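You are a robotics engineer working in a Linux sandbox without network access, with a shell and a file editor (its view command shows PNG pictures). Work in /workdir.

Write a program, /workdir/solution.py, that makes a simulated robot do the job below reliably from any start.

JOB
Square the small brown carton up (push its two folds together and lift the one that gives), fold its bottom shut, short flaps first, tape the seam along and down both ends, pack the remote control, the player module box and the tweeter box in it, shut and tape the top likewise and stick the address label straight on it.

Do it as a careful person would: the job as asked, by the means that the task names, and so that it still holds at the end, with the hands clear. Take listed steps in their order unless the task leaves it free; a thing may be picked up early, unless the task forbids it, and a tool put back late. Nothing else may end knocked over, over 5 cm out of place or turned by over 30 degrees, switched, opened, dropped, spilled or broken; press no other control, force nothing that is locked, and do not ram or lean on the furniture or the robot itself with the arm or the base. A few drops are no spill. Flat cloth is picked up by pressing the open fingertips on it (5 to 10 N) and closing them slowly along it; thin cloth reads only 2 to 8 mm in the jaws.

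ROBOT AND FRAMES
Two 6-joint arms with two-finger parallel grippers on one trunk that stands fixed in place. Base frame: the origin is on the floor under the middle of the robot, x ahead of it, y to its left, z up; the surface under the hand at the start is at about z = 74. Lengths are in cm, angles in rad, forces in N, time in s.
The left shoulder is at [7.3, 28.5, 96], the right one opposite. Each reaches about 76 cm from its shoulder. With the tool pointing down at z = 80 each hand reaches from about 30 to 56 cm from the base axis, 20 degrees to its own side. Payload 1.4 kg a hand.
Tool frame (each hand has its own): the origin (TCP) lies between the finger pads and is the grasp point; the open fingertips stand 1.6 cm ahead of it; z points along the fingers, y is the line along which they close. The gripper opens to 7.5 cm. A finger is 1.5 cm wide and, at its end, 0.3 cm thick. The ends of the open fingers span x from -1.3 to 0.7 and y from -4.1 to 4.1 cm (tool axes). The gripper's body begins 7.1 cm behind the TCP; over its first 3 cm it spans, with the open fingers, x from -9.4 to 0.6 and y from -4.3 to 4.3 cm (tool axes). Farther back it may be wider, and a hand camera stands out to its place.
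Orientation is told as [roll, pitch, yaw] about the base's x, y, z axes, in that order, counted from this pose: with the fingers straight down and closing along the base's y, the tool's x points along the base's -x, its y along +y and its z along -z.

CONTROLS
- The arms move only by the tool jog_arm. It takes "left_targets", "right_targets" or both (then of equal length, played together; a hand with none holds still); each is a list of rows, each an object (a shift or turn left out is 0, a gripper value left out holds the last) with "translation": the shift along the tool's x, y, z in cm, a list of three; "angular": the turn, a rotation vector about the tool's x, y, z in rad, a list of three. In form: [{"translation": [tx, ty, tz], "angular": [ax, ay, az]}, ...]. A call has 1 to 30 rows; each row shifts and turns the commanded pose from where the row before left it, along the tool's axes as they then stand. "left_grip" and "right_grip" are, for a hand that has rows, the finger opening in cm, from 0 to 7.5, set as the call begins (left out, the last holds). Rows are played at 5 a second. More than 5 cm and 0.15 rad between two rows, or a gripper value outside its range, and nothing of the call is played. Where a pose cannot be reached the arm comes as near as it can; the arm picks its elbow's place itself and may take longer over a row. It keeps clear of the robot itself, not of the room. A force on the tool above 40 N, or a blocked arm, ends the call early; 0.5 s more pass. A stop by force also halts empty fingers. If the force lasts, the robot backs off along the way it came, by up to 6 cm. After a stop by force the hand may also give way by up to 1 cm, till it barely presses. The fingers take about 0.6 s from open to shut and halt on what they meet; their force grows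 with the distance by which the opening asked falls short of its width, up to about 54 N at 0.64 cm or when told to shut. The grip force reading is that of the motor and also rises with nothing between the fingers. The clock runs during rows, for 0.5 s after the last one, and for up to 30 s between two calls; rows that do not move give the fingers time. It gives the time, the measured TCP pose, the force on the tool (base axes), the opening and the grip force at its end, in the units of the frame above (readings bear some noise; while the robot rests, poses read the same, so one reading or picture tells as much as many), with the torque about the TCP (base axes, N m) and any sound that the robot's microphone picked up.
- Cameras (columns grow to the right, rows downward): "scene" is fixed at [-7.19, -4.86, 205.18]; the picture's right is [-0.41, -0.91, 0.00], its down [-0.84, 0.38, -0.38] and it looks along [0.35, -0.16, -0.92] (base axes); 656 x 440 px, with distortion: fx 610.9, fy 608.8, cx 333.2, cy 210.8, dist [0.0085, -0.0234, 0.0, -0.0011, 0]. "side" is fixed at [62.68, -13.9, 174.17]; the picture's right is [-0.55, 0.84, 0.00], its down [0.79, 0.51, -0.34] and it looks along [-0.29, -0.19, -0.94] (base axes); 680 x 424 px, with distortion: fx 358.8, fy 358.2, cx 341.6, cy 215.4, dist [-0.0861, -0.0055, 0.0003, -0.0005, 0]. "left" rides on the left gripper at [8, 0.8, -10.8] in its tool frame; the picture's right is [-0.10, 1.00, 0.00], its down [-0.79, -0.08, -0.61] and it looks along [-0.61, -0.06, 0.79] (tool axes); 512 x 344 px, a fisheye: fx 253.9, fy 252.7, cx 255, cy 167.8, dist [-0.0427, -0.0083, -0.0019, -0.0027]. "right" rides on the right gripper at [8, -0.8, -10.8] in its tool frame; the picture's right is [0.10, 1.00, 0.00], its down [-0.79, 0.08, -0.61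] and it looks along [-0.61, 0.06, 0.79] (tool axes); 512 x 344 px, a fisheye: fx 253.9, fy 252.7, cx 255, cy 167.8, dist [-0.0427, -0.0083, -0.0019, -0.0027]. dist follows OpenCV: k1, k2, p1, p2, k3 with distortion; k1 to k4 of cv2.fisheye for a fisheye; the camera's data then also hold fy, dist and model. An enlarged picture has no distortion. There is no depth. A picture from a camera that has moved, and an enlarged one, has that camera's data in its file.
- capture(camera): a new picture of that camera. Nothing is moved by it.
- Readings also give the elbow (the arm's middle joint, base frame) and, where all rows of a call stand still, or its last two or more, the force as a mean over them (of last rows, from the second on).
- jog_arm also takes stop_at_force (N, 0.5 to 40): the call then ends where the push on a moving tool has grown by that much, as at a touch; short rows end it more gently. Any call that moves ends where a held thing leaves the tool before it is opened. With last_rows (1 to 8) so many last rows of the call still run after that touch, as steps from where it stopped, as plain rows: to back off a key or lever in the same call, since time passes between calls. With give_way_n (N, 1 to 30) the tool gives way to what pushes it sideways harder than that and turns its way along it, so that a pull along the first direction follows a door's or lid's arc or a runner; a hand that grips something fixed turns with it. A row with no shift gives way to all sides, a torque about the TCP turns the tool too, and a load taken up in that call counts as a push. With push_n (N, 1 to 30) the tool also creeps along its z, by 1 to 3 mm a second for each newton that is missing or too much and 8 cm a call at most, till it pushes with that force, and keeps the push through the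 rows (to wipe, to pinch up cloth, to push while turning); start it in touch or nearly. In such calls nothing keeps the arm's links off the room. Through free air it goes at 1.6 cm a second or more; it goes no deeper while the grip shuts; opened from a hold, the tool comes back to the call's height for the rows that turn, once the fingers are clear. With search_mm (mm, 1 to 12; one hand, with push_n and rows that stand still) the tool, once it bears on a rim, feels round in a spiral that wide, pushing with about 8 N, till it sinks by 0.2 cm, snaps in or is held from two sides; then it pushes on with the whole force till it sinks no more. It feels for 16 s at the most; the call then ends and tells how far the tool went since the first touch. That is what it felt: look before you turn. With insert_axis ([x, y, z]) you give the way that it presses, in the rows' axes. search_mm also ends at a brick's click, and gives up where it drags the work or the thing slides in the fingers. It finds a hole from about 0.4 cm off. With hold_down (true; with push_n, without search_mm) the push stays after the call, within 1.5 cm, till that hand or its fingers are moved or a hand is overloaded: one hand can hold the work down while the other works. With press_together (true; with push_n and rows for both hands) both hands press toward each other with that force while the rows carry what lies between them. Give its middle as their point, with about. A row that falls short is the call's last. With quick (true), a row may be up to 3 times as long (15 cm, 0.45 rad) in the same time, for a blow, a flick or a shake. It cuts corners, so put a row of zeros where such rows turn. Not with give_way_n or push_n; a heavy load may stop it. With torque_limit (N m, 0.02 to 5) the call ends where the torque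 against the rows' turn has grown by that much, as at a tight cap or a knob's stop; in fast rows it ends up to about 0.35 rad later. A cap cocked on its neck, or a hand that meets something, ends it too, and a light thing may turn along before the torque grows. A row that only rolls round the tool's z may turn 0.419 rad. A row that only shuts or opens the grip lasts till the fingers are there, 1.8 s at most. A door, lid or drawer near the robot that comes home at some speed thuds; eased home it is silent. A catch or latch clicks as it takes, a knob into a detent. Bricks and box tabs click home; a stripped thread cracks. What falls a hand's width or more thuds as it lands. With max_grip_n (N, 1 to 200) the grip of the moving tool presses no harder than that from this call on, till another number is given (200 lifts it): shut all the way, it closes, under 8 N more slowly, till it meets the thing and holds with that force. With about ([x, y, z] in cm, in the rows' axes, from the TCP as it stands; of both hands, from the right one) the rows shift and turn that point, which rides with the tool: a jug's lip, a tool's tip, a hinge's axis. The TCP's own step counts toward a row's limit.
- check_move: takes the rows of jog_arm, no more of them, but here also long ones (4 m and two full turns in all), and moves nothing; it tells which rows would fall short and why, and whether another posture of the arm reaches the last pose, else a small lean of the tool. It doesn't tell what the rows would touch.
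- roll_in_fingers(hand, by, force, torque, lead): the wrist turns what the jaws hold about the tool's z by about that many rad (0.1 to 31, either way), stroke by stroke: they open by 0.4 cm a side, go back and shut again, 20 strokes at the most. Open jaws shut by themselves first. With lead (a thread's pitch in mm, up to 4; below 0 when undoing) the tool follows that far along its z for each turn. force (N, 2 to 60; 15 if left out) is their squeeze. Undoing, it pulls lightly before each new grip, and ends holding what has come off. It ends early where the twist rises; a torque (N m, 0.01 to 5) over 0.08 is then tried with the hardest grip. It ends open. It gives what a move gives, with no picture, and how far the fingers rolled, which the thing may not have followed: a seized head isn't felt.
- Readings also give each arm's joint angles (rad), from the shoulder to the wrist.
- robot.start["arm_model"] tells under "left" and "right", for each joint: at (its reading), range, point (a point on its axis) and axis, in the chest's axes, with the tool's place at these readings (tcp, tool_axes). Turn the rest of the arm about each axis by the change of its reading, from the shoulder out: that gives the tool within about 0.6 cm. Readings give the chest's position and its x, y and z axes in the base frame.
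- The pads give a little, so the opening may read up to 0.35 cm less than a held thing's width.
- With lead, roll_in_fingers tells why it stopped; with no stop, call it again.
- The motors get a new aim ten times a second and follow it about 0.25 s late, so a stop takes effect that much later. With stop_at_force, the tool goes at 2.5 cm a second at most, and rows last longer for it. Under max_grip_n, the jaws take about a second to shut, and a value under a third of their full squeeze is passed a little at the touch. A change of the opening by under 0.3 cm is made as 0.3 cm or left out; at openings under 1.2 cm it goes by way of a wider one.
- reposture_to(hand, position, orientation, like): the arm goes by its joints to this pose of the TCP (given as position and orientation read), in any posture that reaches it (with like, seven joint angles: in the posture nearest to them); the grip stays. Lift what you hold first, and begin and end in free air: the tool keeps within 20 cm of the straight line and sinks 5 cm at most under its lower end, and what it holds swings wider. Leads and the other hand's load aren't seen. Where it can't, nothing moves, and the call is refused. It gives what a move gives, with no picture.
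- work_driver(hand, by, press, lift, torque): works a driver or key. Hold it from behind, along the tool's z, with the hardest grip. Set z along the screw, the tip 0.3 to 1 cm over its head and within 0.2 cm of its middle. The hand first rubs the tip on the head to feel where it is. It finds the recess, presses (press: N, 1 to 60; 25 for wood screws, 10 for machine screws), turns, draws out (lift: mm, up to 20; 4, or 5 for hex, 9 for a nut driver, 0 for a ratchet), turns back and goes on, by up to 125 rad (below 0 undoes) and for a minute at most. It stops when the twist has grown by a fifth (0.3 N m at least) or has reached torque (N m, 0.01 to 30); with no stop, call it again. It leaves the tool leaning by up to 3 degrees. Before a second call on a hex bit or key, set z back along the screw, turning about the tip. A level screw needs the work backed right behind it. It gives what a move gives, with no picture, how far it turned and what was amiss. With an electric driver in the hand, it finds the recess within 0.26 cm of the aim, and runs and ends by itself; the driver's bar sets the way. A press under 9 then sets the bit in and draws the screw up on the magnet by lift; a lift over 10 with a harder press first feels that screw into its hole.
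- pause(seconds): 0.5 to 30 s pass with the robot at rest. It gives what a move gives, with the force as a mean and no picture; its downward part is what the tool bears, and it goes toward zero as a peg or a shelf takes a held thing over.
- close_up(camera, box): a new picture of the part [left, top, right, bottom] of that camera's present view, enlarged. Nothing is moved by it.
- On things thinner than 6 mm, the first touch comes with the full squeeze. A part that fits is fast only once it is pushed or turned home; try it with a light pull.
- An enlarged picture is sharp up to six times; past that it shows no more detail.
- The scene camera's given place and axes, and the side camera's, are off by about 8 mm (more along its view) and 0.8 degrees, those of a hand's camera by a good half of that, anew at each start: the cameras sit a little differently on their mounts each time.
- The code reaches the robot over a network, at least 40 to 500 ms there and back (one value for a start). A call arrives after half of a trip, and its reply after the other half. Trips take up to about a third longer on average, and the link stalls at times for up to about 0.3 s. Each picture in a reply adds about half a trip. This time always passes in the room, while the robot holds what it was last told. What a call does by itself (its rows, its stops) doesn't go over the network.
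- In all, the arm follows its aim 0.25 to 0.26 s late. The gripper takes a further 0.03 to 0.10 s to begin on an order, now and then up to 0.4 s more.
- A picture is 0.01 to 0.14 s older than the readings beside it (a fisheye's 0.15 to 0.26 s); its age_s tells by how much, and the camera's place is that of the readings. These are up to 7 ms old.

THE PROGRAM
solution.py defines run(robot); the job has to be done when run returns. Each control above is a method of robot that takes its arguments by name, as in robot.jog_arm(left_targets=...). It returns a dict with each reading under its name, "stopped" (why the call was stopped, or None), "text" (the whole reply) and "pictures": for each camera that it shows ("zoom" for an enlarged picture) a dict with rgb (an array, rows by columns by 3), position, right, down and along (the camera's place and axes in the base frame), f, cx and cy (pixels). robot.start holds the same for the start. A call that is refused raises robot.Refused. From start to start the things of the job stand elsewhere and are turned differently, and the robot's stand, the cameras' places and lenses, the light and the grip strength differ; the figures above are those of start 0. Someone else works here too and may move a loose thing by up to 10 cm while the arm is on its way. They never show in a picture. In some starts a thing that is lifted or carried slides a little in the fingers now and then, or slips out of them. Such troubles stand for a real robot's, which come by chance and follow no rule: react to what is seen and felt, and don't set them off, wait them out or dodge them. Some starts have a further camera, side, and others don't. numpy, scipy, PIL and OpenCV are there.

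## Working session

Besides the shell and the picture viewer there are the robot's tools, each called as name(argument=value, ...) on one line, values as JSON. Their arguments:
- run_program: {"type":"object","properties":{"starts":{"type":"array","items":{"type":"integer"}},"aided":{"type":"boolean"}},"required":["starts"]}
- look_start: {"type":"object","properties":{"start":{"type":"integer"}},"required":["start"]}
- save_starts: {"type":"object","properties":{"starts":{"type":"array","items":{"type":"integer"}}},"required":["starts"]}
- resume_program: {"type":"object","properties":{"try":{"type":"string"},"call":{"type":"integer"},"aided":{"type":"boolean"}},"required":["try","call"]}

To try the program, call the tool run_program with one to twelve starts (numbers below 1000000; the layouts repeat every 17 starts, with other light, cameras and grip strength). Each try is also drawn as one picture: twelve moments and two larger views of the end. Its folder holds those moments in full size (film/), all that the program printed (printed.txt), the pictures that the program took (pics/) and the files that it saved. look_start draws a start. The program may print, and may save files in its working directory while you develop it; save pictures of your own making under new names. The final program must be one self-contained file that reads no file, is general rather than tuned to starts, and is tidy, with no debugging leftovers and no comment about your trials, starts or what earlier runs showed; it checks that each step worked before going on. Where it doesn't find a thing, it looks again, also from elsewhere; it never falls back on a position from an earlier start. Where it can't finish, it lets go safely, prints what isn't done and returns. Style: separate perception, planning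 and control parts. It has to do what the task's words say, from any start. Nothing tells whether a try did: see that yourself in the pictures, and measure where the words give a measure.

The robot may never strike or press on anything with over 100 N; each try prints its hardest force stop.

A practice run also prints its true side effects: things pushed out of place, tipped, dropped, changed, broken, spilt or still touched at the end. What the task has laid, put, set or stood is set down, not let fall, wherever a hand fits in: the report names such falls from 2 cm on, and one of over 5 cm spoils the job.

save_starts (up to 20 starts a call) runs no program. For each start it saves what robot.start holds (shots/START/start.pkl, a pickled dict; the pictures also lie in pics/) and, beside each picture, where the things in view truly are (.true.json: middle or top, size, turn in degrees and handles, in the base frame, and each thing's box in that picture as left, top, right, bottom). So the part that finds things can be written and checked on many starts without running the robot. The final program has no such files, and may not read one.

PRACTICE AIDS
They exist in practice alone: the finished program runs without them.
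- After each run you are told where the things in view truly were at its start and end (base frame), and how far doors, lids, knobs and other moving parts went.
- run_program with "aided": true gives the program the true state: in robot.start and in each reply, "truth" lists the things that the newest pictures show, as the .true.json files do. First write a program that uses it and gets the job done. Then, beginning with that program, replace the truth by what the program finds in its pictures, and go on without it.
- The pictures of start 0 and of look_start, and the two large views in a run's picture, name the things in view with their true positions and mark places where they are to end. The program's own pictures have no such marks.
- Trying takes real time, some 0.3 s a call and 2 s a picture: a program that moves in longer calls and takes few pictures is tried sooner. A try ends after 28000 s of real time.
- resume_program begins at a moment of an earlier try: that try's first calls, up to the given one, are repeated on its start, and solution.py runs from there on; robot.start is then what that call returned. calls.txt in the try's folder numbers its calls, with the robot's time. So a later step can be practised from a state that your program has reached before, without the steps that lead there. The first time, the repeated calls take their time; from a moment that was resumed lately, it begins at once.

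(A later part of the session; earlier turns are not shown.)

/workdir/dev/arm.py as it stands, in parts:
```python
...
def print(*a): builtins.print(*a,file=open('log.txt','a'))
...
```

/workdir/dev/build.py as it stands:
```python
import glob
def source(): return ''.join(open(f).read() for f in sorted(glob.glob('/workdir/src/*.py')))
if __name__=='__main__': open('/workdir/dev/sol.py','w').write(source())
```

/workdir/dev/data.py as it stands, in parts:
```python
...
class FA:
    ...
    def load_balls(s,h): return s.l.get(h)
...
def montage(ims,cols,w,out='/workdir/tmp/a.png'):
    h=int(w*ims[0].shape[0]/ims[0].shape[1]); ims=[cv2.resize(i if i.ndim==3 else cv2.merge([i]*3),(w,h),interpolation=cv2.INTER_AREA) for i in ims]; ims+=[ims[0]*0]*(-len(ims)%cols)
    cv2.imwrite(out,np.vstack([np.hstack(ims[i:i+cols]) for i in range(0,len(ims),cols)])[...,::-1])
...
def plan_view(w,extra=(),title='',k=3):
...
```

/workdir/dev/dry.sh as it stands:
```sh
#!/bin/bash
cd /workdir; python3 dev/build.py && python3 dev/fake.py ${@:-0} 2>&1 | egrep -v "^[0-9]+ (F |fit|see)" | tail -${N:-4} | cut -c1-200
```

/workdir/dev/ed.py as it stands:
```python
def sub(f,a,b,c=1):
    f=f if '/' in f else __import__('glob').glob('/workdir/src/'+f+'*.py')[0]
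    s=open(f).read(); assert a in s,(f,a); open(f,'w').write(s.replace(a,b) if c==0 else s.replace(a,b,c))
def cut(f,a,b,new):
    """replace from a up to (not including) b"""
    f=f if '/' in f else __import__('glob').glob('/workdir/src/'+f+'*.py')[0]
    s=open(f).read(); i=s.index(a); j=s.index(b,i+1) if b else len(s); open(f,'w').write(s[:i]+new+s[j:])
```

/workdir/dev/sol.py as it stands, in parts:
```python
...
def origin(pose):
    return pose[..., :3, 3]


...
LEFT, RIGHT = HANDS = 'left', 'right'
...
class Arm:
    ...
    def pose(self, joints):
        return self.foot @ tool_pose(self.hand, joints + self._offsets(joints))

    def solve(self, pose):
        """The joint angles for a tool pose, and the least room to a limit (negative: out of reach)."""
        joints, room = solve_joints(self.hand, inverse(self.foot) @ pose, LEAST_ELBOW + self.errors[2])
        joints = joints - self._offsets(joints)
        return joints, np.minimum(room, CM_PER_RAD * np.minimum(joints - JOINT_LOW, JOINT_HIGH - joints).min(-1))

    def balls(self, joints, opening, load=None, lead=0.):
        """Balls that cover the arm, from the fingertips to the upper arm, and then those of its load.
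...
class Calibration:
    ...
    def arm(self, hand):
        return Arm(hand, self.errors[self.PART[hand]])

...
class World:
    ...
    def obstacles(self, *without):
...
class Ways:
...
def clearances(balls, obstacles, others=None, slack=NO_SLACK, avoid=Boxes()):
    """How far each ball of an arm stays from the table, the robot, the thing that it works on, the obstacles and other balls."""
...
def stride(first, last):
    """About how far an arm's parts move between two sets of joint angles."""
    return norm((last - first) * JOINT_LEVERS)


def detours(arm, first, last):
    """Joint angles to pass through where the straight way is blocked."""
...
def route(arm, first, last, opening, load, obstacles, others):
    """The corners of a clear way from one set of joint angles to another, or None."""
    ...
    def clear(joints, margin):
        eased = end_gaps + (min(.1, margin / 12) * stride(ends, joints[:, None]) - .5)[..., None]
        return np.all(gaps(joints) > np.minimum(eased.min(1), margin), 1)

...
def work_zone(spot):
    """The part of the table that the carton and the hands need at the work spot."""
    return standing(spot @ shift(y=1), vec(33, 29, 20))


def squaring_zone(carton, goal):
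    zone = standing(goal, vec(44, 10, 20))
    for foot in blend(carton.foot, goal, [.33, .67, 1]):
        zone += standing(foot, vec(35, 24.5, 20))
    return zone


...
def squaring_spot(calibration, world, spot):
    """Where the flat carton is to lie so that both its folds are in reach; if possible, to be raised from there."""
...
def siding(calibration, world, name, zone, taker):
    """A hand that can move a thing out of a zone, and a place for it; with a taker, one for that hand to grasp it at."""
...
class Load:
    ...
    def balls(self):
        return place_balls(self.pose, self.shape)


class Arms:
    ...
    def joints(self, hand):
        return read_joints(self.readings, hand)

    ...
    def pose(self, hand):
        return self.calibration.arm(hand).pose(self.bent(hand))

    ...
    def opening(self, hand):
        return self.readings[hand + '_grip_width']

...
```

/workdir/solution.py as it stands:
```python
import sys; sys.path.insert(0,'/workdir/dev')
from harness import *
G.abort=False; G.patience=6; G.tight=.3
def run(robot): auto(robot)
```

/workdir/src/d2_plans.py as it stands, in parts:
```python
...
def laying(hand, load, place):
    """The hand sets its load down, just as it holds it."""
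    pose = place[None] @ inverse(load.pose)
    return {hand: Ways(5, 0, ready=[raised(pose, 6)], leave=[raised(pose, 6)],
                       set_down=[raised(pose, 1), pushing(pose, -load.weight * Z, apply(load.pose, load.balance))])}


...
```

```bash
cd /workdir && cat src/d1_planning.py; cat tmp/pv.py; sed -n 1,200p dev/fake.py | tail -30
```

```text
# =============================================================================
# Planning: hand postures, and clear ways between them
# =============================================================================

AMPLE = 3.
# The nearer a part of the finger is to its tip, the closer it may come to things.
FINGER_SLACK = np.repeat([9, 3, 1.7, 1.7, .7, .7, .5, .3], 2)
CLOSE_SLACK = np.r_[FINGER_SLACK + 1.7, [2.] * 9]
NO_SLACK = np.zeros(0)
JOINT_LEVERS = np.array([40., 40, 35, 30, 30, 25])


class Trouble(Exception):
    """Something cannot be done, or did not go as planned."""


@dataclass
class Aim:
    """A tool pose, and the force and torque that the tool is to exert there."""
    pose: np.ndarray
    wrench: np.ndarray = field(default_factory=lambda: np.zeros(6))


def pushing(pose, force, point=TIP):
    return Aim(pose, wrench_at(pose, point, force))


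def as_aims(way):
    return [aim if isinstance(aim, Aim) else Aim(aim) for aim in way]


class Ways:
    """Alternative ways for a hand to do something, as named stages of stacked aims or bare poses.

    Besides the room, the arm has to avoid some parts of the thing that it works on.
    The swept points are those that this thing passes through. The hand may bear a weight at a point of the tool.
    """

    def __init__(self, opening, liking, avoid=Boxes(), swept=np.zeros((0, 3)), load=None, slack=FINGER_SLACK, borne=(TIP, vec()), **stages):
        self.opening, self.avoid, self.swept, self.load, self.slack = opening, avoid, swept, load, slack
        self.stages = {name: as_aims(way) for name, way in stages.items()}
        aims = [aim for way in self.stages.values() for aim in way]
        self.poses = np.stack(np.broadcast_arrays(*(aim.pose for aim in aims)), 1)
        self.wrenches = np.stack([np.broadcast_to(aim.wrench, (len(self.poses), 6)) for aim in aims], 1) + wrench_at(self.poses, *borne)
        self.liking = np.broadcast_to(liking, len(self.poses))

    def stage(self, name, number):
        count = len(self.poses)
        return [Aim(np.broadcast_to(aim.pose, (count, 4, 4))[number], np.broadcast_to(aim.wrench, (count, 6))[number])
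                for aim in self.stages[name]]


def chosen(ways, numbers):
    """For each stage of the ways with these numbers, each hand's aims."""
    return {name: {hand: ways[hand].stage(name, number) for hand, number in numbers.items()}
            for name in next(iter(ways.values())).stages}


def shunning(ways, poses):
    """The same ways, with less liking for those that come close to these tool poses."""
    for options, pose in product(ways.values(), poses):
        apart, turned = distance(options.poses, pose)
        options.liking = options.liking - 4 * (apart + 10 * turned < 2).any(1)
    return ways


def displace(stages, hand, motion):
    """Move all aims of a hand by a small motion in the room."""
    for ways in stages.values():
        ways[hand] = [replace(aim, pose=motion @ aim.pose) for aim in ways[hand]]


def leeway(gaps):
    """The room that a gap amounts to where the robot keeps clear of itself by its own reckoning."""
    return 3 * (gaps - .6)


def arm_gaps(some, others, slack):
    """For each of an arm's balls, the room to those of the other arm."""
    gaps = ball_gaps(some, others)
    gaps[..., :len(slack)] += slack
    return np.minimum(gaps, leeway(ball_gaps(some[..., 4:], others[..., 4:])))


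def clearances(balls, obstacles, others=None, slack=NO_SLACK, avoid=Boxes()):
    """How far each ball of an arm stays from the table, the robot, the thing that it works on, the obstacles and other balls."""
    centres, reckoned, eased = balls[..., :3], balls[..., :UPPER_ARM.start, 4:], np.pad(slack, (0, balls.shape[-2] - len(slack)))
    gaps = np.minimum((avoid + TRUNK + TABLE).gap(centres) + eased, obstacles.gap(centres) + np.minimum(eased, .7)) - balls[..., 3]
    gaps[..., UPPER_ARM] += [0, 3, 9]
    if others is not None:
        gaps = np.minimum(gaps, arm_gaps(balls, others, slack))
    loose = np.r_[:HAND_BALLS, UPPER_ARM.stop:balls.shape[-2]]
    for part, room in ((loose, ball_gaps(balls[..., loose, :], balls[..., UPPER_ARM, :]) + 1),
                       (slice(HAND_BALLS), leeway(ball_gaps(reckoned[..., :HAND_BALLS, :], balls[..., UPPER_ARM, 4:]))),
                       (slice(UPPER_ARM.start), leeway(TRUNK.gap(reckoned[..., :3]) - reckoned[..., 3]))):
        gaps[..., part] = np.minimum(gaps[..., part], room)
    return gaps


def rate(arm, ways, obstacles, others):
    """The ways within reach, best first: their numbers, their least room and the arm's balls."""
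    joints, room = arm.solve(ways.poses)
    room = room.min(1, initial=AMPLE)
    numbers = np.argsort(-worth(room) - ways.liking)[:np.clip(np.sum(room > -.5), 10, 300)]
    lead = (1 + FLEX) * deflection(arm.hand, joints[numbers], ways.wrenches[numbers])
    balls = arm.balls(joints[numbers], ways.opening, ways.load, lead)
    room = np.minimum(room[numbers], clearances(balls, obstacles, others, ways.slack, ways.avoid).min((1, 2)))
    order = np.argsort(-worth(room) - ways.liking[numbers])[:16]
    return numbers[order], room[order], balls[order]


def worth(room):
    """Room is worth the more the scarcer it is."""
    return room + 4 * np.minimum(room, .7)


def choose(calibration, ways, obstacles, others=None):
    """The number of the best way for each hand, and the least room that these leave."""
    rated = {hand: rate(calibration.arm(hand), options, obstacles, others) for hand, options in ways.items()}
    swept = min((obstacles + TRUNK).gap(options.swept).min(initial=AMPLE) for options in ways.values())
    if len(rated) == 1:
        (hand, (numbers, room, _)), = rated.items()
        return {hand: numbers[0]}, min(room[0], swept)
    (left, left_room, left_balls), (right, right_room, right_balls) = rated[LEFT], rated[RIGHT]
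    gaps = arm_gaps(left_balls[:, None], right_balls[None], np.minimum(FINGER_SLACK, 1.5))
    room = np.minimum(np.minimum(left_room[:, None], right_room), gaps.min((2, 3)) - .5)
    i, j = peak(worth(room) + (ways[LEFT].liking[left] + np.minimum(left_room, 1))[:, None] + ways[RIGHT].liking[right] + np.minimum(right_room, 1))
    return {LEFT: left[i], RIGHT: right[j]}, min(room[i, j], swept)


def stride(first, last):
    """About how far an arm's parts move between two sets of joint angles."""
    return norm((last - first) * JOINT_LEVERS)


def detours(arm, first, last):
    """Joint angles to pass through where the straight way is blocked."""
    ends = arm.pose(np.array([first, last]))
    up, back = grid([0, 4, 9, 15, 22], [0, 5, 10])
    raised, room = arm.solve((shift(z=up) @ ends[:, None] @ shift(z=-back)).reshape(-1, 4, 4))
    chance = np.random.default_rng(0)
    between = first + chance.random((110, 1)) * (last - first)
    between += [0, -.25, -.1, 0, 0, 0] + chance.normal(size=(110, 6)) * np.linspace(.15, .7, 110)[:, None]
    return np.clip(np.concatenate([raised[room > -7], between]), JOINT_LOW + .08, JOINT_HIGH - .08)


def route(arm, first, last, opening, load, obstacles, others):
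    """The corners of a clear way from one set of joint angles to another, or None."""
    def gaps(joints):
        return clearances(arm.balls(joints, opening, load), obstacles, others)

    def clear(joints, margin):
        eased = end_gaps + (min(.1, margin / 12) * stride(ends, joints[:, None]) - .5)[..., None]
        return np.all(gaps(joints) > np.minimum(eased.min(1), margin), 1)

    def passable(a, b, margin):
        return clear(np.linspace(a, b, int(stride(a, b) / 2) + 3), margin).all()

    ends = np.array([first, last])
    end_gaps = gaps(ends)
    if passable(first, last, 2.5):
        return ends
    for margin in (2.5, 1.2, .5):
        nodes = np.concatenate([ends, detours(arm, first, last)])
        nodes = nodes[clear(nodes, margin)]
        costs = stride(nodes[:, None], nodes) + 6
        proven = set()
        for _ in range(400):
            before = dijkstra(costs, indices=1, return_predecessors=True)[1]
            if before[0] < 0:
                break
            way = [0]
            while way[-1] != 1:
                way.append(before[way[-1]])
            for a, b in set(zip(way, way[1:])) - proven:
                if not passable(nodes[a], nodes[b], margin):
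                    costs[a, b] = costs[b, a] = 0
                    break
                proven.add((a, b))
            else:
                return nodes[way]
    return None


def viewing(target, ranges, slopes, bearings, rolls):
    """Tool poses that hold the hand's camera on a target, from all these places."""
    far, slope, bearing, roll = grid(ranges, slopes, bearings, rolls)
    return (at(target) @ posture(bearing, QUARTER - slope) @ shift(z=-far) @ turn(Z, roll)
            @ turn(Y, -np.arcsin(GAZE[0])) @ at(-Calibration.LENS))


def in_step(routes):
    """The routes with corners added, so that all take equally many steps."""
    lengths = {hand: np.r_[0, np.cumsum(stride(way[:-1], way[1:]) + 1e-6)] for hand, way in routes.items()}
    shares = np.unique(np.concatenate([length / length[-1] for length in lengths.values()]))
    return {hand: np.transpose([np.interp(shares * lengths[hand][-1], lengths[hand], angles) for angles in way.T])
            for hand, way in routes.items()}
import sys; sys.path.insert(0,'/workdir/dev')
from data import *
ims=[]
for a in sys.argv[1:]:
    r,st=a.split('/')
    w=pickle.load(open(glob.glob(f'runs/{r.replace("_","_start")}/state_{st}.pkl')[0],'rb'))[1]
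    ims.append(plan_view(w.world,[(work_zone(w.spot),(0,0,255))] if w.spot is not None else [],title=a))
montage(ims,3,450)
                assert np.linalg.norm(r['translation'])<=5 and np.linalg.norm(r['angular'])<=.15,r
                s.T[h]=s.T[h]@twist(np.r_[r['translation'],r['angular']])
            if h+'_grip' in k: assert rows and 0<=k[h+'_grip']<=7.5; s.r[h+'_grip_width']=k[h+'_grip']; s.r[h+'_grip_force']=12
            a=G.work.arms; q0=q=solve_joints(h,s.T[h])[0]-a.lags[h]; w=a.aims[h].wrench+a._weight(h,a.aims[h].pose)
            q=q0-deflection(h,a.calibration.arm(h).solve(a.aims[h].pose)[0],w)
            P=shift(z=1.*(w[2]<-15))@tool_pose(h,q)
            s.r[h+'_position']=list(origin(P)); s.r[h+'_orientation']=list(Rotation.from_matrix((P@inverse(posture()))[:3,:3]).as_euler('xyz'))
        s.r['clock']+=.8+.2*max(len(k.get(h+'_targets',[])) for h in HANDS)
        return dict(s.r)
    def capture(s,camera): s.r['clock']+=.45; return {'pictures':{camera:s.start['pictures'][camera]},'stopped':None}
    def close_up(s,camera,box): s.r['clock']+=.45; return {'pictures':{'zoom':s.start['pictures'][camera]},'stopped':None}
if __name__=='__main__':
    os.makedirs('/workdir/tmp/dry',exist_ok=True); os.chdir('/workdir/tmp/dry'); os.system('rm -f *.pkl')
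    G.keep=False; G.out=sys.stdout; G.dry=True; time.sleep=lambda s:None
    W=pickle.load(open('/workdir/tmp/worlds.pkl','rb'))
    import harness
    def _survey(w): w.world.__dict__.update(W[G.start%17].__dict__); w.gun_home=w.gun_stand=w.world.places[GUN]; G.troubles=0
    harness.survey=sol.survey=_survey; Work.glance=lambda s,n,*a:s.world.lost.discard(n) or True; sol.fit_held=lambda n,held,*a:held
    def _judge(s): o=s.outcomes or [s.world.carton]; s.world.carton=replace(o[0],shear=1.55) if o[0].shear>1.4 else o[0]; s.outcomes=[]; return []
    sol.read_flaps=lambda w,p:w.carton; sol.recognise=lambda *a:True; sol.shows_packed=lambda *a:True; sol.fit_label=lambda w,e,*a:e; _ls=sol.lay_strip
    def ls(*a): _ls(*a); G.taped=G.step
    sol.lay_strip=ls; G.taped=''; sol.shows_tape=lambda *a:G.taped==G.step
    Work.judge=_judge; harness.report=lambda *a:0; Eyes.watch=Eyes.zoom=lambda *a:[]; sol.fit_carried=lambda w,n,e,*a:e; Eyes.take=lambda *a:[]
    _grip=Arms.grip; _ap=Work.approach
    def ap(s,name,*a,**k): G.name=name; return _ap(s,name,*a,**k)
    def grip(s,o,force=200):
        _grip(s,{h:v or (GOODS[G.name][0][1] if G.name in GOODS else 2.2 if G.name=='tape gun' else .2) for h,v in o.items()},force)
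    Arms.grip=grip; Work.approach=ap
    g=runpy.run_path('/workdir/solution.py')
    for n in sys.argv[1:]: print('--',n); G.n=0; G.start=int(n); g['run'](Fake(int(n)))
```

```bash
cd /workdir && sed -i 's/G.patience=6/G.patience=0/' solution.py && N=3 dev/dry.sh 16; cat > tmp/t1.py <<'E'
import sys; sys.path.insert(0,'/workdir/dev')
from data import *
w=pickle.load(open('tmp/dry/state_fail.pkl','rb'))[1]
ims=[plan_view(w.world,[(work_zone(w.spot),(0,0,255))],title='16')]
montage(ims,1,600)
a=w.arms
for h in HANDS: print(h,a.joints(h).round(2),origin(a.pose(h)))
hand,goal=siding(w.calibration,(w.world.held.clear() or w.world),'tweeter box',squaring_zone(w.world.carton,squaring_spot(w.calibration,w.world,w.spot))+work_zone(w.spot),None)
print(goal)
w.world.held.add('tweeter box')
ways=laying(hand,a.loads[hand],goal); arm=w.calibration.arm(hand); q,r=arm.solve(ways[hand].poses[0]); print(q.round(2),r)
B=arm.balls(q,3,a.load_balls(hand)); print(clearances(B,w.world.obstacles(),a.balls(LEFT)).min(1))
E
python3 tmp/t1.py; grep -n "def carrying" -A42 src/d2_plans.py
```

```text
15 TROUBLE there is no clear way for the hands make_room:2820 set_aside:2756 put_down:2745 go_to:2501 travel:2556
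15 FAIL RuntimeError dev patience persist:3283
15 == fail t=49 cpu=44
left [-0.8 -0.6  2.1  1.1 -0.  -0. ] [ 20.9  16.1 103.5]
right [ 0.6  0.7  1.5  0.4 -0.3 -0.5] [47.1 -0.8 83.2]
[[ -0.5  -0.9   0.   30. ]
 [  0.9  -0.5   0.  -66. ]
 [  0.    0.    1.   74. ]
 [  0.    0.    0.    1. ]]
[[-1.1  0.7  1.4  1.  -0.6 -1.6]
 [-1.1  0.7  1.4  1.  -0.6 -1.6]
 [-1.1  0.8  1.5  0.9 -0.6 -1.6]
 [-1.1  0.8  1.5  0.8 -0.6 -1.6]] [5.1 5.1 5.1 5.1]
[ 3.6  3.6  0.4 -0.6]
438:def carrying(hand, name, place, goal, avoid=Boxes()):
439-    """The hand takes a thing, at a slant if need be, and sets it down elsewhere."""
440-    yaw, tilt, lean, short, end = grid(symmetries(name), span(-.2, 1.3, .15), span(-.3, .3, .15),
441-                                       GOODS[name][0][0] * np.array([0, .25, .36]), [0, np.pi])
442-    grips, drops = (footing(name, pose) @ goods_grip(name, yaw + turned, tilt, lean, short) for pose, turned in ((place, 0), (goal, end)))
443-    return {hand: taking(name, -abs(tilt) - 8 * abs(lean) - .3 * short, grips, avoid=avoid, set_down=[raised(drops, 6), drops])}
444-
445-
446-# How far across the carton and how high in it each thing goes, in the order of packing.
447-BERTHS = {'remote control': vec(0, 2.9, .6), 'player module box': vec(0, -1.7, 1.), 'tweeter box': vec(0, 2.7, 2.2)}
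448-
449-
450-def stowing(carton, hand, name):
451-    """The hand lowers a thing through the middle of the mouth, and leans to reach its berth at one side.
452-
453-    Once its body is past the one short flap, it makes way for the camera.
454-    """
455-    grip, (_, across, height) = packing_grip(name), BERTHS[name] + 2 * CARD * Z
456-    middle = FLAP / 2 * (np.sin(carton.flaps[NEAR]) - np.sin(carton.flaps[FAR]))
457-
458-    def inside(up, share=1.):
459-        along = np.interp(height + up + grip[2, 3], [4.5, 6.5], [-3.2, -4.5])
460-        lean = share * (across + 2.8) / 27
461-        return (carton.foot @ shift(0, middle + share * (across - middle), height + up + 2 * abs(lean)) @ turn(X, lean)
462-                @ turn(Z, [0, np.pi]) @ shift(along - grip[0, 3]) @ grip)
463-
464-    way = [inside(19 - height, 0), inside(5, 0), inside(3.5, .5), inside(1.7)]
465-    return {hand: Ways(GOODS[name][0][1], 0, carton.boxes(), slack=np.full(HAND_BALLS - 1, 2.), ready=way[:1], lower=way[1:],
466-                       set_down=[pushing(inside(0), -1.5 * Z)], leave=way[::-1])}
467-
468-
469-def label_grip(slope, roll, skew):
470-    """The tool's pose, in the label's frame, with the jaws above and below its free end."""
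471-    return shift(-LABEL_HOLD) @ posture(skew, QUARTER - slope) @ turn(Z, roll)
472-
473-
474-def peeling(place, hand, roll, skew, avoid=Boxes()):
475-    """The hand pinches the label's free end and draws it off the feeder."""
476-    slope = span(.25, .55, .1)
477-
478-    def grip(back=0., up=0.):
479-        return place @ shift(-back, 0, LABEL_Z + .6 + up) @ label_grip(slope, roll, skew)
480-
```

View /workdir/tmp/a.png

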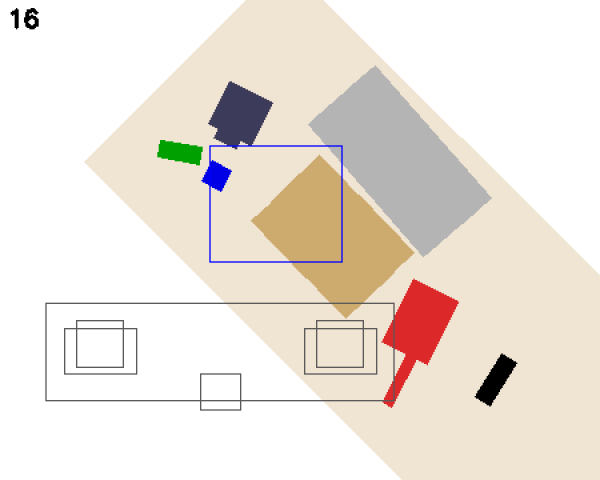

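```bash
cd /workdir && cat >> tmp/t1.py <<'E'
o=w.world.obstacles(); q0=a.joints(RIGHT); q1=q[0]
L=a.load_balls(RIGHT)
g=clearances(arm.balls(np.linspace(q0,q1,20),a.opening(RIGHT),L),o,a.balls(LEFT))
print(g.min(1)); print(g.argmin(1))
print(route(arm,q0,q1,a.opening(RIGHT),L,o,a.balls(LEFT)))
nodes=detours(arm,q0,q1); g=clearances(arm.balls(nodes,a.opening(RIGHT),L),o,a.balls(LEFT)); print((g.min(1)>2.5).sum(),len(nodes))
print(q0,JOINT_LOW,JOINT_HIGH)
E
python3 tmp/t1.py | tail -8
```

```text
 [-1.1  0.8  1.5  0.9 -0.6 -1.6]
 [-1.1  0.8  1.5  0.8 -0.6 -1.6]] [5.1 5.1 5.1 5.1]
[ 3.6  3.6  0.4 -0.6]
[ 4.9  2.1  1.3  3.1  4.7  4.7  2.1 -0.7 -3.2 -3.3 -3.3 -4.1 -4.3 -4.  -4.7 -4.6 -3.  -2.3 -0.1  3.4]
[ 3 45 45 46 47 47 45 45 45 47 33 35 25 27 27 27 25 18 14 14]
None
76 139
[ 0.6  0.7  1.5  0.4 -0.3 -0.5] [-2.6 -1.5  0.  -1.5 -1.5 -2.1] [2.6 2.1 3.1 1.5 1.5 2.1]
```

```bash
cd /workdir && cat >> tmp/t1.py <<'E'
print(o.__dict__.keys())
for p,hh in zip(o.poses,o.halves): print(origin(p),hh)
nn=nodes[g.min(1)>2.5]
def gp(a_,b_): return clearances(arm.balls(np.linspace(a_,b_,30),a.opening(RIGHT),L),o,a.balls(LEFT)).min()
print(np.array([gp(q0,n) for n in nn])); print(np.array([gp(q1,n) for n in nn]))
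E
python3 tmp/t1.py | tail -n +12 | tail -n +6; grep -n "def obstacles" -A14 src/c4_eyes.py
```

```text
dict_keys(['poses', 'sizes'])
62:    def obstacles(self, *without):
63-        boxes = self.walls() + self.clutter
64-        if self.carton and 'carton' not in without:
65-            boxes += self.carton.boxes()
66-        for name, place in self.places.items():
67-            if name not in {*without, *self.held, *self.lost - {GUN}}:
68-                boxes += bulk(name, place)
69-        return boxesTraceback (most recent call last):
  File "/workdir/tmp/t1.py", line 21, in <module>
    for p,hh in zip(o.poses,o.halves): print(origin(p),hh)
                            ^^^^^^^^
AttributeError: 'Boxes' object has no attribute 'halves'
```

```bash
cd /workdir && sed -i 's/o.halves/o.sizes/' tmp/t1.py; python3 tmp/t1.py | tail -n +18
```

```text
[ 58.7  41.  124. ] [ 20. 400. 200.]
[108.9 -23.3 124. ] [400.  20. 200.]
[ 37.8 -23.3  74.2] [20.   0.4  9.6]
[ 25.6 -35.1  74.4] [14.   0.4  8.9]
[ 27.7 -33.   75. ] [20.   0.4  9.6]
[ 40.  -21.2  74.8] [14.   0.4  8.9]
[ 32.  -17.3  74.2] [19.7  0.4  7. ]
[ 20.1 -29.4  74.4] [13.5  0.4  7. ]
[ 22.  -27.1  75. ] [19.7  0.4  7. ]
[ 34.5 -15.5  74.8] [13.5  0.4  7. ]
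[ 43.6 -29.3  74.2] [19.7  0.4  7. ]
[ 31.1 -40.8  74.4] [13.5  0.4  7. ]
[ 33.5 -39.   75. ] [19.7  0.4  7. ]
[ 45.5 -26.9  74.8] [13.5  0.4  7. ]
[ 49.3 -42.2  87.2] [44.   2.4 31. ]
[ 55.5 -49.3  88. ] [44.   2.4 31. ]
[ 51.7 -44.9  74.5] [42. 18.  1.]
[ 11.4 -50.1  76.9] [17.5 12.5  5.8]
[ -2.5 -45.2  76.2] [15.   2.4  4.5]
[63.6 -5.1 77.7] [11.8 12.   7.5]
[60.7 -3.6 81.5] [10.   6.2  0. ]
[ -3. -69.  75.] [12.5  4.2  1.9]
[53.9 10.1 75.4] [10.5  4.2  2.8]
[ 4.9  4.9  4.9  4.9  4.9  4.9  4.9  4.9  4.9  4.9  4.9  4.9  4.9  4.9  4.9 -4.6 -4.4 -4.2 -4.3 -4.3 -3.8 -4.2 -3.6 -3.5 -3.5 -3.5 -3.5 -3.4 -3.4  3.4  4.9  3.4 -4.6  1.1 -3.6  4.9  2.7  3.5  4.1  4.2  3.3  0.5  2.3  4.4  4.1  2.  -2.4  4.   3.3
  4.7  3.2 -1.4  3.2  2.   4.9  4.8  3.3  3.1  4.9 -3.5  2.4  1.6  4.4 -3.5  4.   2.8  3.7  2.8 -1.3  3.   2.3 -3.7  3.5  3.5  2.5  2.3]
[-4.6 -4.3 -4.2 -4.7 -4.6 -4.4 -4.4 -4.3 -4.3 -4.4 -4.3 -3.9 -3.6 -3.6 -3.3  3.4  3.4  3.4  3.4  3.4  3.4  3.4  3.4  3.4  3.4  2.9  3.4  2.7  3.4 -4.3 -4.5 -4.   3.4 -2.8  2.9 -3.9 -3.9 -4.  -3.4 -2.6 -3.6 -2.2 -1.1 -4.5 -3.6 -4.3 -1.3 -4.4 -4.1
 -4.4 -3.6 -4.4 -2.8 -3.3 -4.5 -3.6 -3.9 -4.4 -4.6  3.4 -1.9 -2.9 -3.4  3.4 -2.7  2.5 -2.6  2.6 -6.1  2.3  3.   3.4 -3.2 -2.5  3.4 -5.2]
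```

```bash
cd /workdir && python3 - <<'E'
import sys; sys.path.insert(0,'dev')
from ed import *
sub('d1',"""                    costs[a, b] = costs[b, a] = 0
""","""                    costs[a, b] = costs[b, a] = 0
                    costs[[a, b]] *= 1.04
""")
E
python3 dev/build.py; cat >> tmp/t1.py <<'E'
t=time.time(); print('ROUTE',route(arm,q0,q1,a.opening(RIGHT),L,o,a.balls(LEFT)),time.time()-t)
E
python3 tmp/t1.py | grep -A6 ROUTE; N=30 dev/dry.sh 13 | grep -v "=="; python3 - <<'E'
import sys; sys.path.insert(0,'/workdir/dev')
from data import *
ims=[]
for st in ('room','seal1','seal3'):
    w=pickle.load(open(f'tmp/dry/state_{st}.pkl','rb'))[1]
    ims.append(plan_view(w.world,[(work_zone(w.spot),(0,0,255))],title=st))
montage(ims,3,450)
E
```

```text
ROUTE [[ 0.6  0.7  1.5  0.4 -0.3 -0.5]
 [-1.  -0.3  1.2  1.5 -0.3 -0.7]
 [-1.4  0.7  1.4  1.  -0.5 -1.5]
 [-1.1  0.7  1.4  1.  -0.6 -1.6]] 0.8210251331329346
-- 13
0 siding remo r [49 -3] [-3 -69] 5s
101 tight seal1 carto leave -0.46 r:self:set_down3@15
140 tight seal2 carto leave -0.46 r:self:set_down3@15
180 siding play r [55 7] [5 -70] 0s
208 siding twee l [67 10] [43 2] 1s
295 tight seal3 carto leave -0.46 r:self:set_down3@15
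334 tight seal4 carto leave -0.46 r:self:set_down3@15Traceback (most recent call last):
  File "<stdin>", line 6, in <module>
  File "/workdir/dev/sol.py", line 2006, in work_zone
    return standing(spot @ shift(y=1), vec(33, 29, 20))
                    ~~~~~^~~~~~~~~~~~
ValueError: matmul: Input operand 0 does not have enough dimensions (has 0, gufunc core with signature (n?,k),(k,m?)->(n?,m?) requires 1)
```

View /workdir/tmp/a.png

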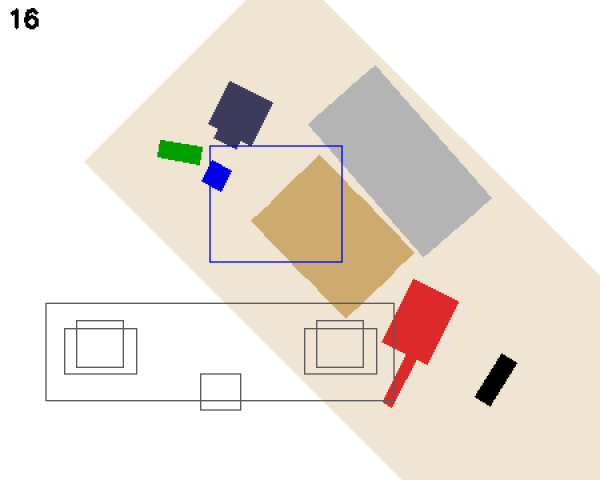

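```bash
cd /workdir && grep -n "^def " src/d2_plans.py | cut -c1-110; grep -n "def laying" -A14 src/d2_plans.py; grep -n "def taking" -A12 src/d2_plans.py
```

```text
7:def raised(pose, height):
11:def passing(points, first, poses):
16:def dragging(carton, goal, hands=HANDS):
30:def lower_wall(carton):
35:def squeezing(carton, higher=0.):
62:def bending(carton):
89:def clasp(side, reach, tilt, lean, swivel):
94:def turning_over(carton, goal, shares, clearance):
101:def flap_grip(carton, flap, along, slant):
106:def raising(carton, goal, hand):
129:def truing(carton, goal):
140:def tipping(carton, goal):
161:def swerving(carton, goal, obstacles):
178:def sliding(carton, goal, quarters, via=None):
197:def on_flap(carton, flap, angle, postures, place, force=0., point=TIP):
205:def spreading(carton, flaps):
225:def tucking(carton):
242:def holding(carton):
259:def creasing(carton):
278:def far_postures(carton, place):
286:def creasing_far(carton):
297:def closing_far(carton):
322:def pressing(carton):
341:def gun_grip(tilt):
346:def taping(carton, held=inverse(GUN_LYING @ gun_grip(GUN_TILT))):
371:def taking_gun(place):
378:def laying(hand, load, place):
385:def shifting_gun(place, goal):
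395:def righted(place, goal):
400:def righting(place, goal):
418:def goods_grip(name, yaw=0., tilt=0., lean=0., short=0.):
423:def taking(name, liking, grips, **more):
428:def packing_grip(name, yaw=0.):
433:def grasping(place, hand, name):
438:def carrying(hand, name, place, goal, avoid=Boxes()):
450:def stowing(carton, hand, name):
469:def label_grip(slope, roll, skew):
474:def peeling(place, hand, roll, skew, avoid=Boxes()):
484:def label_seat(carton, hand, half):
489:def dab(hand, point):
495:def labelling(carton, hand, roll, skew, half):
506:def smoothing(carton, label, hand):
516:def backing_off(hand, pose, opening):
378:def laying(hand, load, place):
379-    """The hand sets its load down, just as it holds it."""
380-    pose = place[None] @ inverse(load.pose)
381-    return {hand: Ways(5, 0, ready=[raised(pose, 6)], leave=[raised(pose, 6)],
382-                       set_down=[raised(pose, 1), pushing(pose, -load.weight * Z, apply(load.pose, load.balance))])}
383-
384-
385-def shifting_gun(place, goal):
386-    """The right hand slides and turns the gun on the table by the knob on its hub."""
387-    yaw, tilt = grid(span(-3, 3, .4), [0, .15, .3])
388-    feet = blend(place, goal, span(0, 1, .2))
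389-    poses = [foot @ GUN_LYING @ touch(HUB, Z, posture(yaw, tilt)) for foot in feet]
390-    swept = passing(bulk(GUN, place).rim_points() * [1, 1, 0] + TABLE_Z * Z, place, feet[1:])
391-    return {RIGHT: Ways(5, -3 * tilt, swept=swept, ready=[raised(poses[0], 6)], lower=[poses[0], pushing(poses[0], -3 * Z)],
392-                        slide=poses, leave=[raised(poses[-1], 5)])}
371:def taking_gun(place):
372-    """The right hand lifts the gun by its handle."""
373-    tilt = GUN_TILT + span(-.1, .1, .1)
374-    grips = place @ GUN_LYING @ gun_grip(tilt)
375-    return {RIGHT: Ways(5, -5 * abs(tilt - GUN_TILT), ready=[raised(grips, 7)], lower=[grips], lift=[raised(grips, 8)])}
376-
377-
378-def laying(hand, load, place):
379-    """The hand sets its load down, just as it holds it."""
380-    pose = place[None] @ inverse(load.pose)
381-    return {hand: Ways(5, 0, ready=[raised(pose, 6)], leave=[raised(pose, 6)],
382-                       set_down=[raised(pose, 1), pushing(pose, -load.weight * Z, apply(load.pose, load.balance))])}
383-
--
423:def taking(name, liking, grips, **more):
424-    return Ways(min(GOODS[name][0][1] + 2.4, WIDE_OPEN), liking, slack=np.minimum(FINGER_SLACK, 2) + .5,
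425-                ready=[raised(grips, 3) @ shift(z=-4)], lower=[grips], lift=[raised(grips, 4) @ shift(z=-2)], **more)
426-
427-
428-def packing_grip(name, yaw=0.):
429-    """A grip near one end and with the camera raised, in which the hand fits into the carton."""
430-    return goods_grip(name, yaw, -.3, short=max(GOODS[name][0][0] / 2 - 3.5, .8))
431-
432-
433-def grasping(place, hand, name):
434-    """The hand takes a thing to pack it."""
435-    return {hand: taking(name, 0, footing(name, place) @ packing_grip(name, symmetries(name)))}
```

```bash
cd /workdir && python3 - <<'E'
import sys; sys.path.insert(0,'dev')
from ed import *
sub('d1',"def detours(arm, first, last):","def detours(arm, first, last, chance):")
sub('d1',"    chance = np.random.default_rng(0)\n","")
sub('d1',"""        return ends
    for margin in (2.5, 1.2, .5):
        nodes = np.concatenate([ends, detours(arm, first, last)])""","""        return ends
    chance = np.random.default_rng(int(1e6 * stride(first, last)))
    for margin in (2.5, 2., 1.2, .5):
        nodes = np.concatenate([ends, detours(arm, first, last, chance)])""")
E
cp tmp/sol_auto.py solution.py; cat solution.py; N=12 dev/dry.sh 16 | grep -v "== [a-df-z]"
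```

```text
import sys; sys.path.insert(0,'/workdir/dev')
from harness import *
G.abort=False; G.patience=6; G.tight=.3
def run(robot): auto(robot)
372 == end t=1003 cpu=62
```

run_program(starts=[15,66,58,51,65,67,64,52,54,56,57,59], aided=true)

```text
start 15: the program ran to its end; ended at 1049 s after 577 calls; force stops 0; side effects: none; picture: runs/074_start15/film.png
truly, at the start (base frame, cm): small brown carton middle [25.0, -25.4, 74.2], turned -127.0 degrees; remote control middle [37.1, -13.5, 74.9], turned -136.0 degrees; small brown carton inside top [21.7, -22.8, 81.3], turned -127.0 degrees; player module box middle [29.7, -3.7, 75.4], turned -137.0 degrees; tweeter box middle [42.3, -5.2, 75.8], turned -125.0 degrees; address label middle [49.8, -10.9, 81.5], turned -142.0 degrees; small brown carton left top flap middle [33.2, -27.8, 74.8], turned to 0.0 degrees (shut 90.0, open 0.0); small brown carton front top flap middle [31.7, -30.4, 74.2], turned to 0.0 degrees (shut 90.0, open 0.0); small brown carton left wall middle [26.8, -23.0, 74.8], turned to 2.0 degrees (shut 90.0, open 0.0); small brown carton back top flap middle [23.3, -41.6, 75.1], turned to 0.0 degrees (shut 90.0, open 0.0); small brown carton back wall middle [16.6, -36.6, 75.1], turned to 178.0 degrees (shut 90.0, open 0.0); small brown carton left bottom flap middle [20.5, -18.2, 74.8], turned to 0.0 degrees (shut 90.0, open 0.0); small brown carton front bottom flap middle [18.3, -20.3, 74.2], turned to 0.0 degrees (shut 90.0, open 0.0); small brown carton back bottom flap middle [9.9, -31.5, 75.1], turned to 0.0 degrees (shut 90.0, open 0.0); carton leaflet middle [31.6, -58.6, 87.3], turned -139.0 degrees; label feeder middle [51.8, -13.5, 77.7],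 turned -142.0 degrees
truly, at the end (base frame, cm): small brown carton middle [38.2, -20.4, 85.9], turned 77.0 degrees; remote control middle [56.9, -32.9, 74.9], turned -2.0 degrees; small brown carton inside top [31.2, -18.8, 90.1], turned 77.0 degrees; player module box middle [41.7, 9.3, 75.4], turned -31.0 degrees; tweeter box middle [-2.4, -74.9, 75.8], turned -121.0 degrees; address label middle [49.8, -10.9, 81.5], turned -142.0 degrees; small brown carton left bottom flap middle [29.8, -25.2, 90.3], turned to 89.7 degrees (shut 90.0, open 0.0); small brown carton left wall middle [29.0, -28.6, 85.9], turned to 89.2 degrees (shut 90.0, open 0.0); small brown carton back bottom flap middle [27.7, -17.8, 90.7], turned to 90.1 degrees (shut 90.0, open 0.0); small brown carton front bottom flap middle [34.7, -19.6, 90.7], turned to 90.1 degrees (shut 90.0, open 0.0); small brown carton back wall middle [24.2, -17.1, 85.9], turned to 90.8 degrees (shut 90.0, open 0.0); small brown carton left top flap middle [29.0, -28.6, 77.9], turned to 1.1 degrees (shut 90.0, open 0.0); small brown carton right bottom flap middle [32.6, -12.2, 90.3], turned to 89.7 degrees (shut 90.0, open 0.0); small brown carton back top flap middle [24.3, -17.1, 77.5], turned to 1.0 degrees (shut 90.0, open 0.0); small brown carton right wall middle [33.4, -8.8, 85.9], turned to 89.2 degrees (shut 90.0, open 0.0); small brown carton right top flap middle [33.4, -8.8, 77.9], turned to -0.1 degrees (shut 90.0, open 0.0)
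truly, parts that move: small brown carton left top flap turns from 90 (shut) to 0 (open) degrees: 0 at the start, 0 to 4 on the way, 1.1 at the end; small brown carton front top flap turns from 90 (shut) to 0 (open) degrees: 0 at the start, -1.6 to 2.8 on the way, 0.8 at the end; small brown carton left wall turns from 90 (shut) to 0 (open) degrees: 2 at the start, 2 to 135 on the way, 89.2 at the end; small brown carton back top flap turns from 90 (shut) to 0 (open) degrees: 0 at the start, -0.1 to 3.1 on the way, 1 at the end; small brown carton back wall turns from 90 (shut) to 0 (open) degrees: 178 at the start, 45 to 178 on the way, 90.8 at the end; small brown carton left bottom flap turns from 90 (shut) to 0 (open) degrees: 0 at the start, 0 to 129.8 on the way, 89.7 at the end; small brown carton front bottom flap turns from 90 (shut) to 0 (open) degrees: 0 at the start, -0.8 to 90.3 on the way, 90.1 at the end; small brown carton back bottom flap turns from 90 (shut) to 0 (open) degrees: 0 at the start, -6.9 to 90.4 on the way, 90.1 at the end

start 66: the program ran to its end; ended at 1167 s after 911 calls; force stops 1, the hardest at 40 N; side effects: none; picture: runs/074_start66/film.png
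truly, at the start (base frame, cm): small brown carton middle [25.0, -25.4, 74.2], turned -127.0 degrees; remote control middle [37.1, -13.5, 74.9], turned -136.0 degrees; small brown carton inside top [21.7, -22.8, 81.3], turned -127.0 degrees; player module box middle [29.7, -3.7, 75.4], turned -137.0 degrees; tweeter box middle [42.3, -5.2, 75.8], turned -125.0 degrees; address label middle [49.8, -10.9, 81.5], turned -142.0 degrees; small brown carton back top flap middle [23.3, -41.6, 75.1], turned to 0.0 degrees (shut 90.0, open 0.0); small brown carton left bottom flap middle [20.5, -18.2, 74.8], turned to 0.0 degrees (shut 90.0, open 0.0); small brown carton back wall middle [16.6, -36.6, 75.1], turned to 178.0 degrees (shut 90.0, open 0.0); small brown carton left wall middle [26.9, -23.0, 74.8], turned to 2.0 degrees (shut 90.0, open 0.0); small brown carton front bottom flap middle [18.3, -20.3, 74.2], turned to 0.0 degrees (shut 90.0, open 0.0); small brown carton front top flap middle [31.7, -30.4, 74.2], turned to 0.0 degrees (shut 90.0, open 0.0); carton leaflet middle [31.6, -58.6, 87.3], turned -139.0 degrees; small brown carton left top flap middle [33.2, -27.8, 74.8], turned to 0.0 degrees (shut 90.0, open 0.0); small brown carton back bottom flap middle [9.9, -31.5, 75.1], turned to 0.0 degrees (shut 90.0, open 0.0); label feeder middle [51.8, -13.5, 77.7], turned -142.0 degrees
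truly, at the end (base frame, cm): small brown carton middle [29.5, -29.0, 79.0], turned 136.0 degrees; address label middle [49.8, -10.9, 81.5], turned -142.0 degrees; small brown carton left top flap middle [39.1, -28.4, 83.4], turned to 90.0 degrees (shut 90.0, open 0.0); small brown carton left wall middle [41.8, -30.9, 79.0], turned to 89.2 degrees (shut 90.0, open 0.0); small brown carton front top flap middle [32.0, -26.5, 83.8], turned to 90.3 degrees (shut 90.0, open 0.0); small brown carton back top flap middle [36.9, -21.1, 83.8], turned to 90.3 degrees (shut 90.0, open 0.0); small brown carton back wall middle [39.3, -18.6, 79.0], turned to 90.8 degrees (shut 90.0, open 0.0); small brown carton right top flap middle [29.7, -19.2, 83.4], turned to 90.0 degrees (shut 90.0, open 0.0); carton leaflet middle [31.6, -58.6, 87.3], turned -139.0 degrees; label feeder middle [51.8, -13.5, 77.7], turned -142.0 degrees; small brown carton right wall middle [27.1, -16.7, 79.0], turned to 89.2 degrees (shut 90.0, open 0.0)
truly, parts that move: small brown carton back top flap turns from 90 (shut) to 0 (open) degrees: 0 at the start, -9.7 to 90.4 on the way, 90.3 at the end; small brown carton left bottom flap turns from 90 (shut) to 0 (open) degrees: 0 at the start, 0 to 131.7 on the way, 89.7 at the end; small brown carton back wall turns from 90 (shut) to 0 (open) degrees: 178 at the start, 45 to 178 on the way, 90.8 at the end; small brown carton left wall turns from 90 (shut) to 0 (open) degrees: 2 at the start, 2 to 135 on the way, 89.2 at the end; small brown carton front bottom flap turns from 90 (shut) to 0 (open) degrees: 0 at the start, -0.3 to 90.3 on the way, 90 at the end; small brown carton front top flap turns from 90 (shut) to 0 (open) degrees: 0 at the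 start, -1.3 to 90.4 on the way, 90.3 at the end; small brown carton left top flap turns from 90 (shut) to 0 (open) degrees: 0 at the start, 0 to 121.6 on the way, 90 at the end; small brown carton back bottom flap turns from 90 (shut) to 0 (open) degrees: 0 at the start, -6.8 to 90.4 on the way, 90 at the end

start 58: the program ran to its end; ended at 1433 s after 1049 calls; force stops 0; side effects: none; picture: runs/074_start58/film.png
truly, at the start (base frame, cm): small brown carton middle [23.8, -21.7, 74.2], turned -123.0 degrees; remote control middle [48.5, -17.2, 74.9], turned -143.0 degrees; small brown carton inside top [20.3, -19.4, 81.3], turned -123.0 degrees; player module box middle [49.4, 7.7, 75.4], turned -43.0 degrees; tweeter box middle [33.3, -6.3, 75.8], turned 35.0 degrees; address label middle [52.7, -6.1, 81.5], turned -136.0 degrees; small brown carton left top flap middle [32.2, -23.6, 74.8], turned to 0.0 degrees (shut 90.0, open 0.0); small brown carton front top flap middle [30.9, -26.3, 74.2], turned to 0.0 degrees (shut 90.0, open 0.0); carton leaflet middle [50.6, -45.7, 87.3], turned -127.0 degrees; small brown carton left bottom flap middle [18.8, -14.9, 74.8], turned to 0.0 degrees (shut 90.0, open 0.0); small brown carton left wall middle [25.5, -19.2, 74.8], turned to 2.0 degrees (shut 90.0, open 0.0); small brown carton back top flap middle [23.2, -38.0, 75.1], turned to 0.0 degrees (shut 90.0, open 0.0); small brown carton front bottom flap middle [16.8, -17.2, 74.2], turned to 0.0 degrees (shut 90.0, open 0.0); small brown carton back wall middle [16.2, -33.5, 75.1], turned to 178.0 degrees (shut 90.0, open 0.0); label feeder middle [55.0, -8.5, 77.7], turned -136.0 degrees; small brown carton back bottom flap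 middle [9.2, -28.9, 75.1], turned to 0.0 degrees (shut 90.0, open 0.0)
truly, at the end (base frame, cm): small brown carton middle [42.6, -18.9, 79.0], turned -82.0 degrees; address label middle [32.1, -20.3, 84.0], turned -171.0 degrees; small brown carton back top flap middle [31.9, -20.7, 83.8], turned to 90.3 degrees (shut 90.0, open 0.0); small brown carton right top flap middle [36.4, -26.6, 83.4], turned to 90.0 degrees (shut 90.0, open 0.0); small brown carton left top flap middle [34.6, -13.5, 83.4], turned to 90.0 degrees (shut 90.0, open 0.0); small brown carton front top flap middle [39.0, -19.5, 83.8], turned to 90.3 degrees (shut 90.0, open 0.0); small brown carton back wall middle [28.4, -21.2, 79.0], turned to 90.8 degrees (shut 90.0, open 0.0); small brown carton right wall middle [36.9, -30.1, 79.0], turned to 89.2 degrees (shut 90.0, open 0.0); small brown carton left wall middle [34.0, -10.0, 79.0], turned to 89.2 degrees (shut 90.0, open 0.0); carton leaflet middle [50.8, -45.8, 87.3], turned -127.0 degrees; label feeder middle [55.0, -8.5, 77.7], turned -136.0 degrees; red tape gun middle [1.0, -50.0, 76.9], turned -17.0 degrees
truly, parts that move: small brown carton left top flap turns from 90 (shut) to 0 (open) degrees: 0 at the start, 0 to 112.5 on the way, 90 at the end; small brown carton front top flap turns from 90 (shut) to 0 (open) degrees: 0 at the start, -3.3 to 90.3 on the way, 90.3 at the end; small brown carton left bottom flap turns from 90 (shut) to 0 (open) degrees: 0 at the start, -7.2 to 130.8 on the way, 89.7 at the end; small brown carton left wall turns from 90 (shut) to 0 (open) degrees: 2 at the start, 2 to 135 on the way, 89.2 at the end; small brown carton back top flap turns from 90 (shut) to 0 (open) degrees: 0 at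 the start, -12.7 to 90.4 on the way, 90.3 at the end; small brown carton front bottom flap turns from 90 (shut) to 0 (open) degrees: 0 at the start, -0.8 to 90.4 on the way, 90 at the end; small brown carton back wall turns from 90 (shut) to 0 (open) degrees: 178 at the start, 45 to 178 on the way, 90.8 at the end; small brown carton back bottom flap turns from 90 (shut) to 0 (open) degrees: 0 at the start, -10.6 to 90.4 on the way, 90 at the end

start 51: the program ran to its end; ended at 1539 s after 1009 calls; force stops 0; side effects: none; picture: runs/074_start51/film.png
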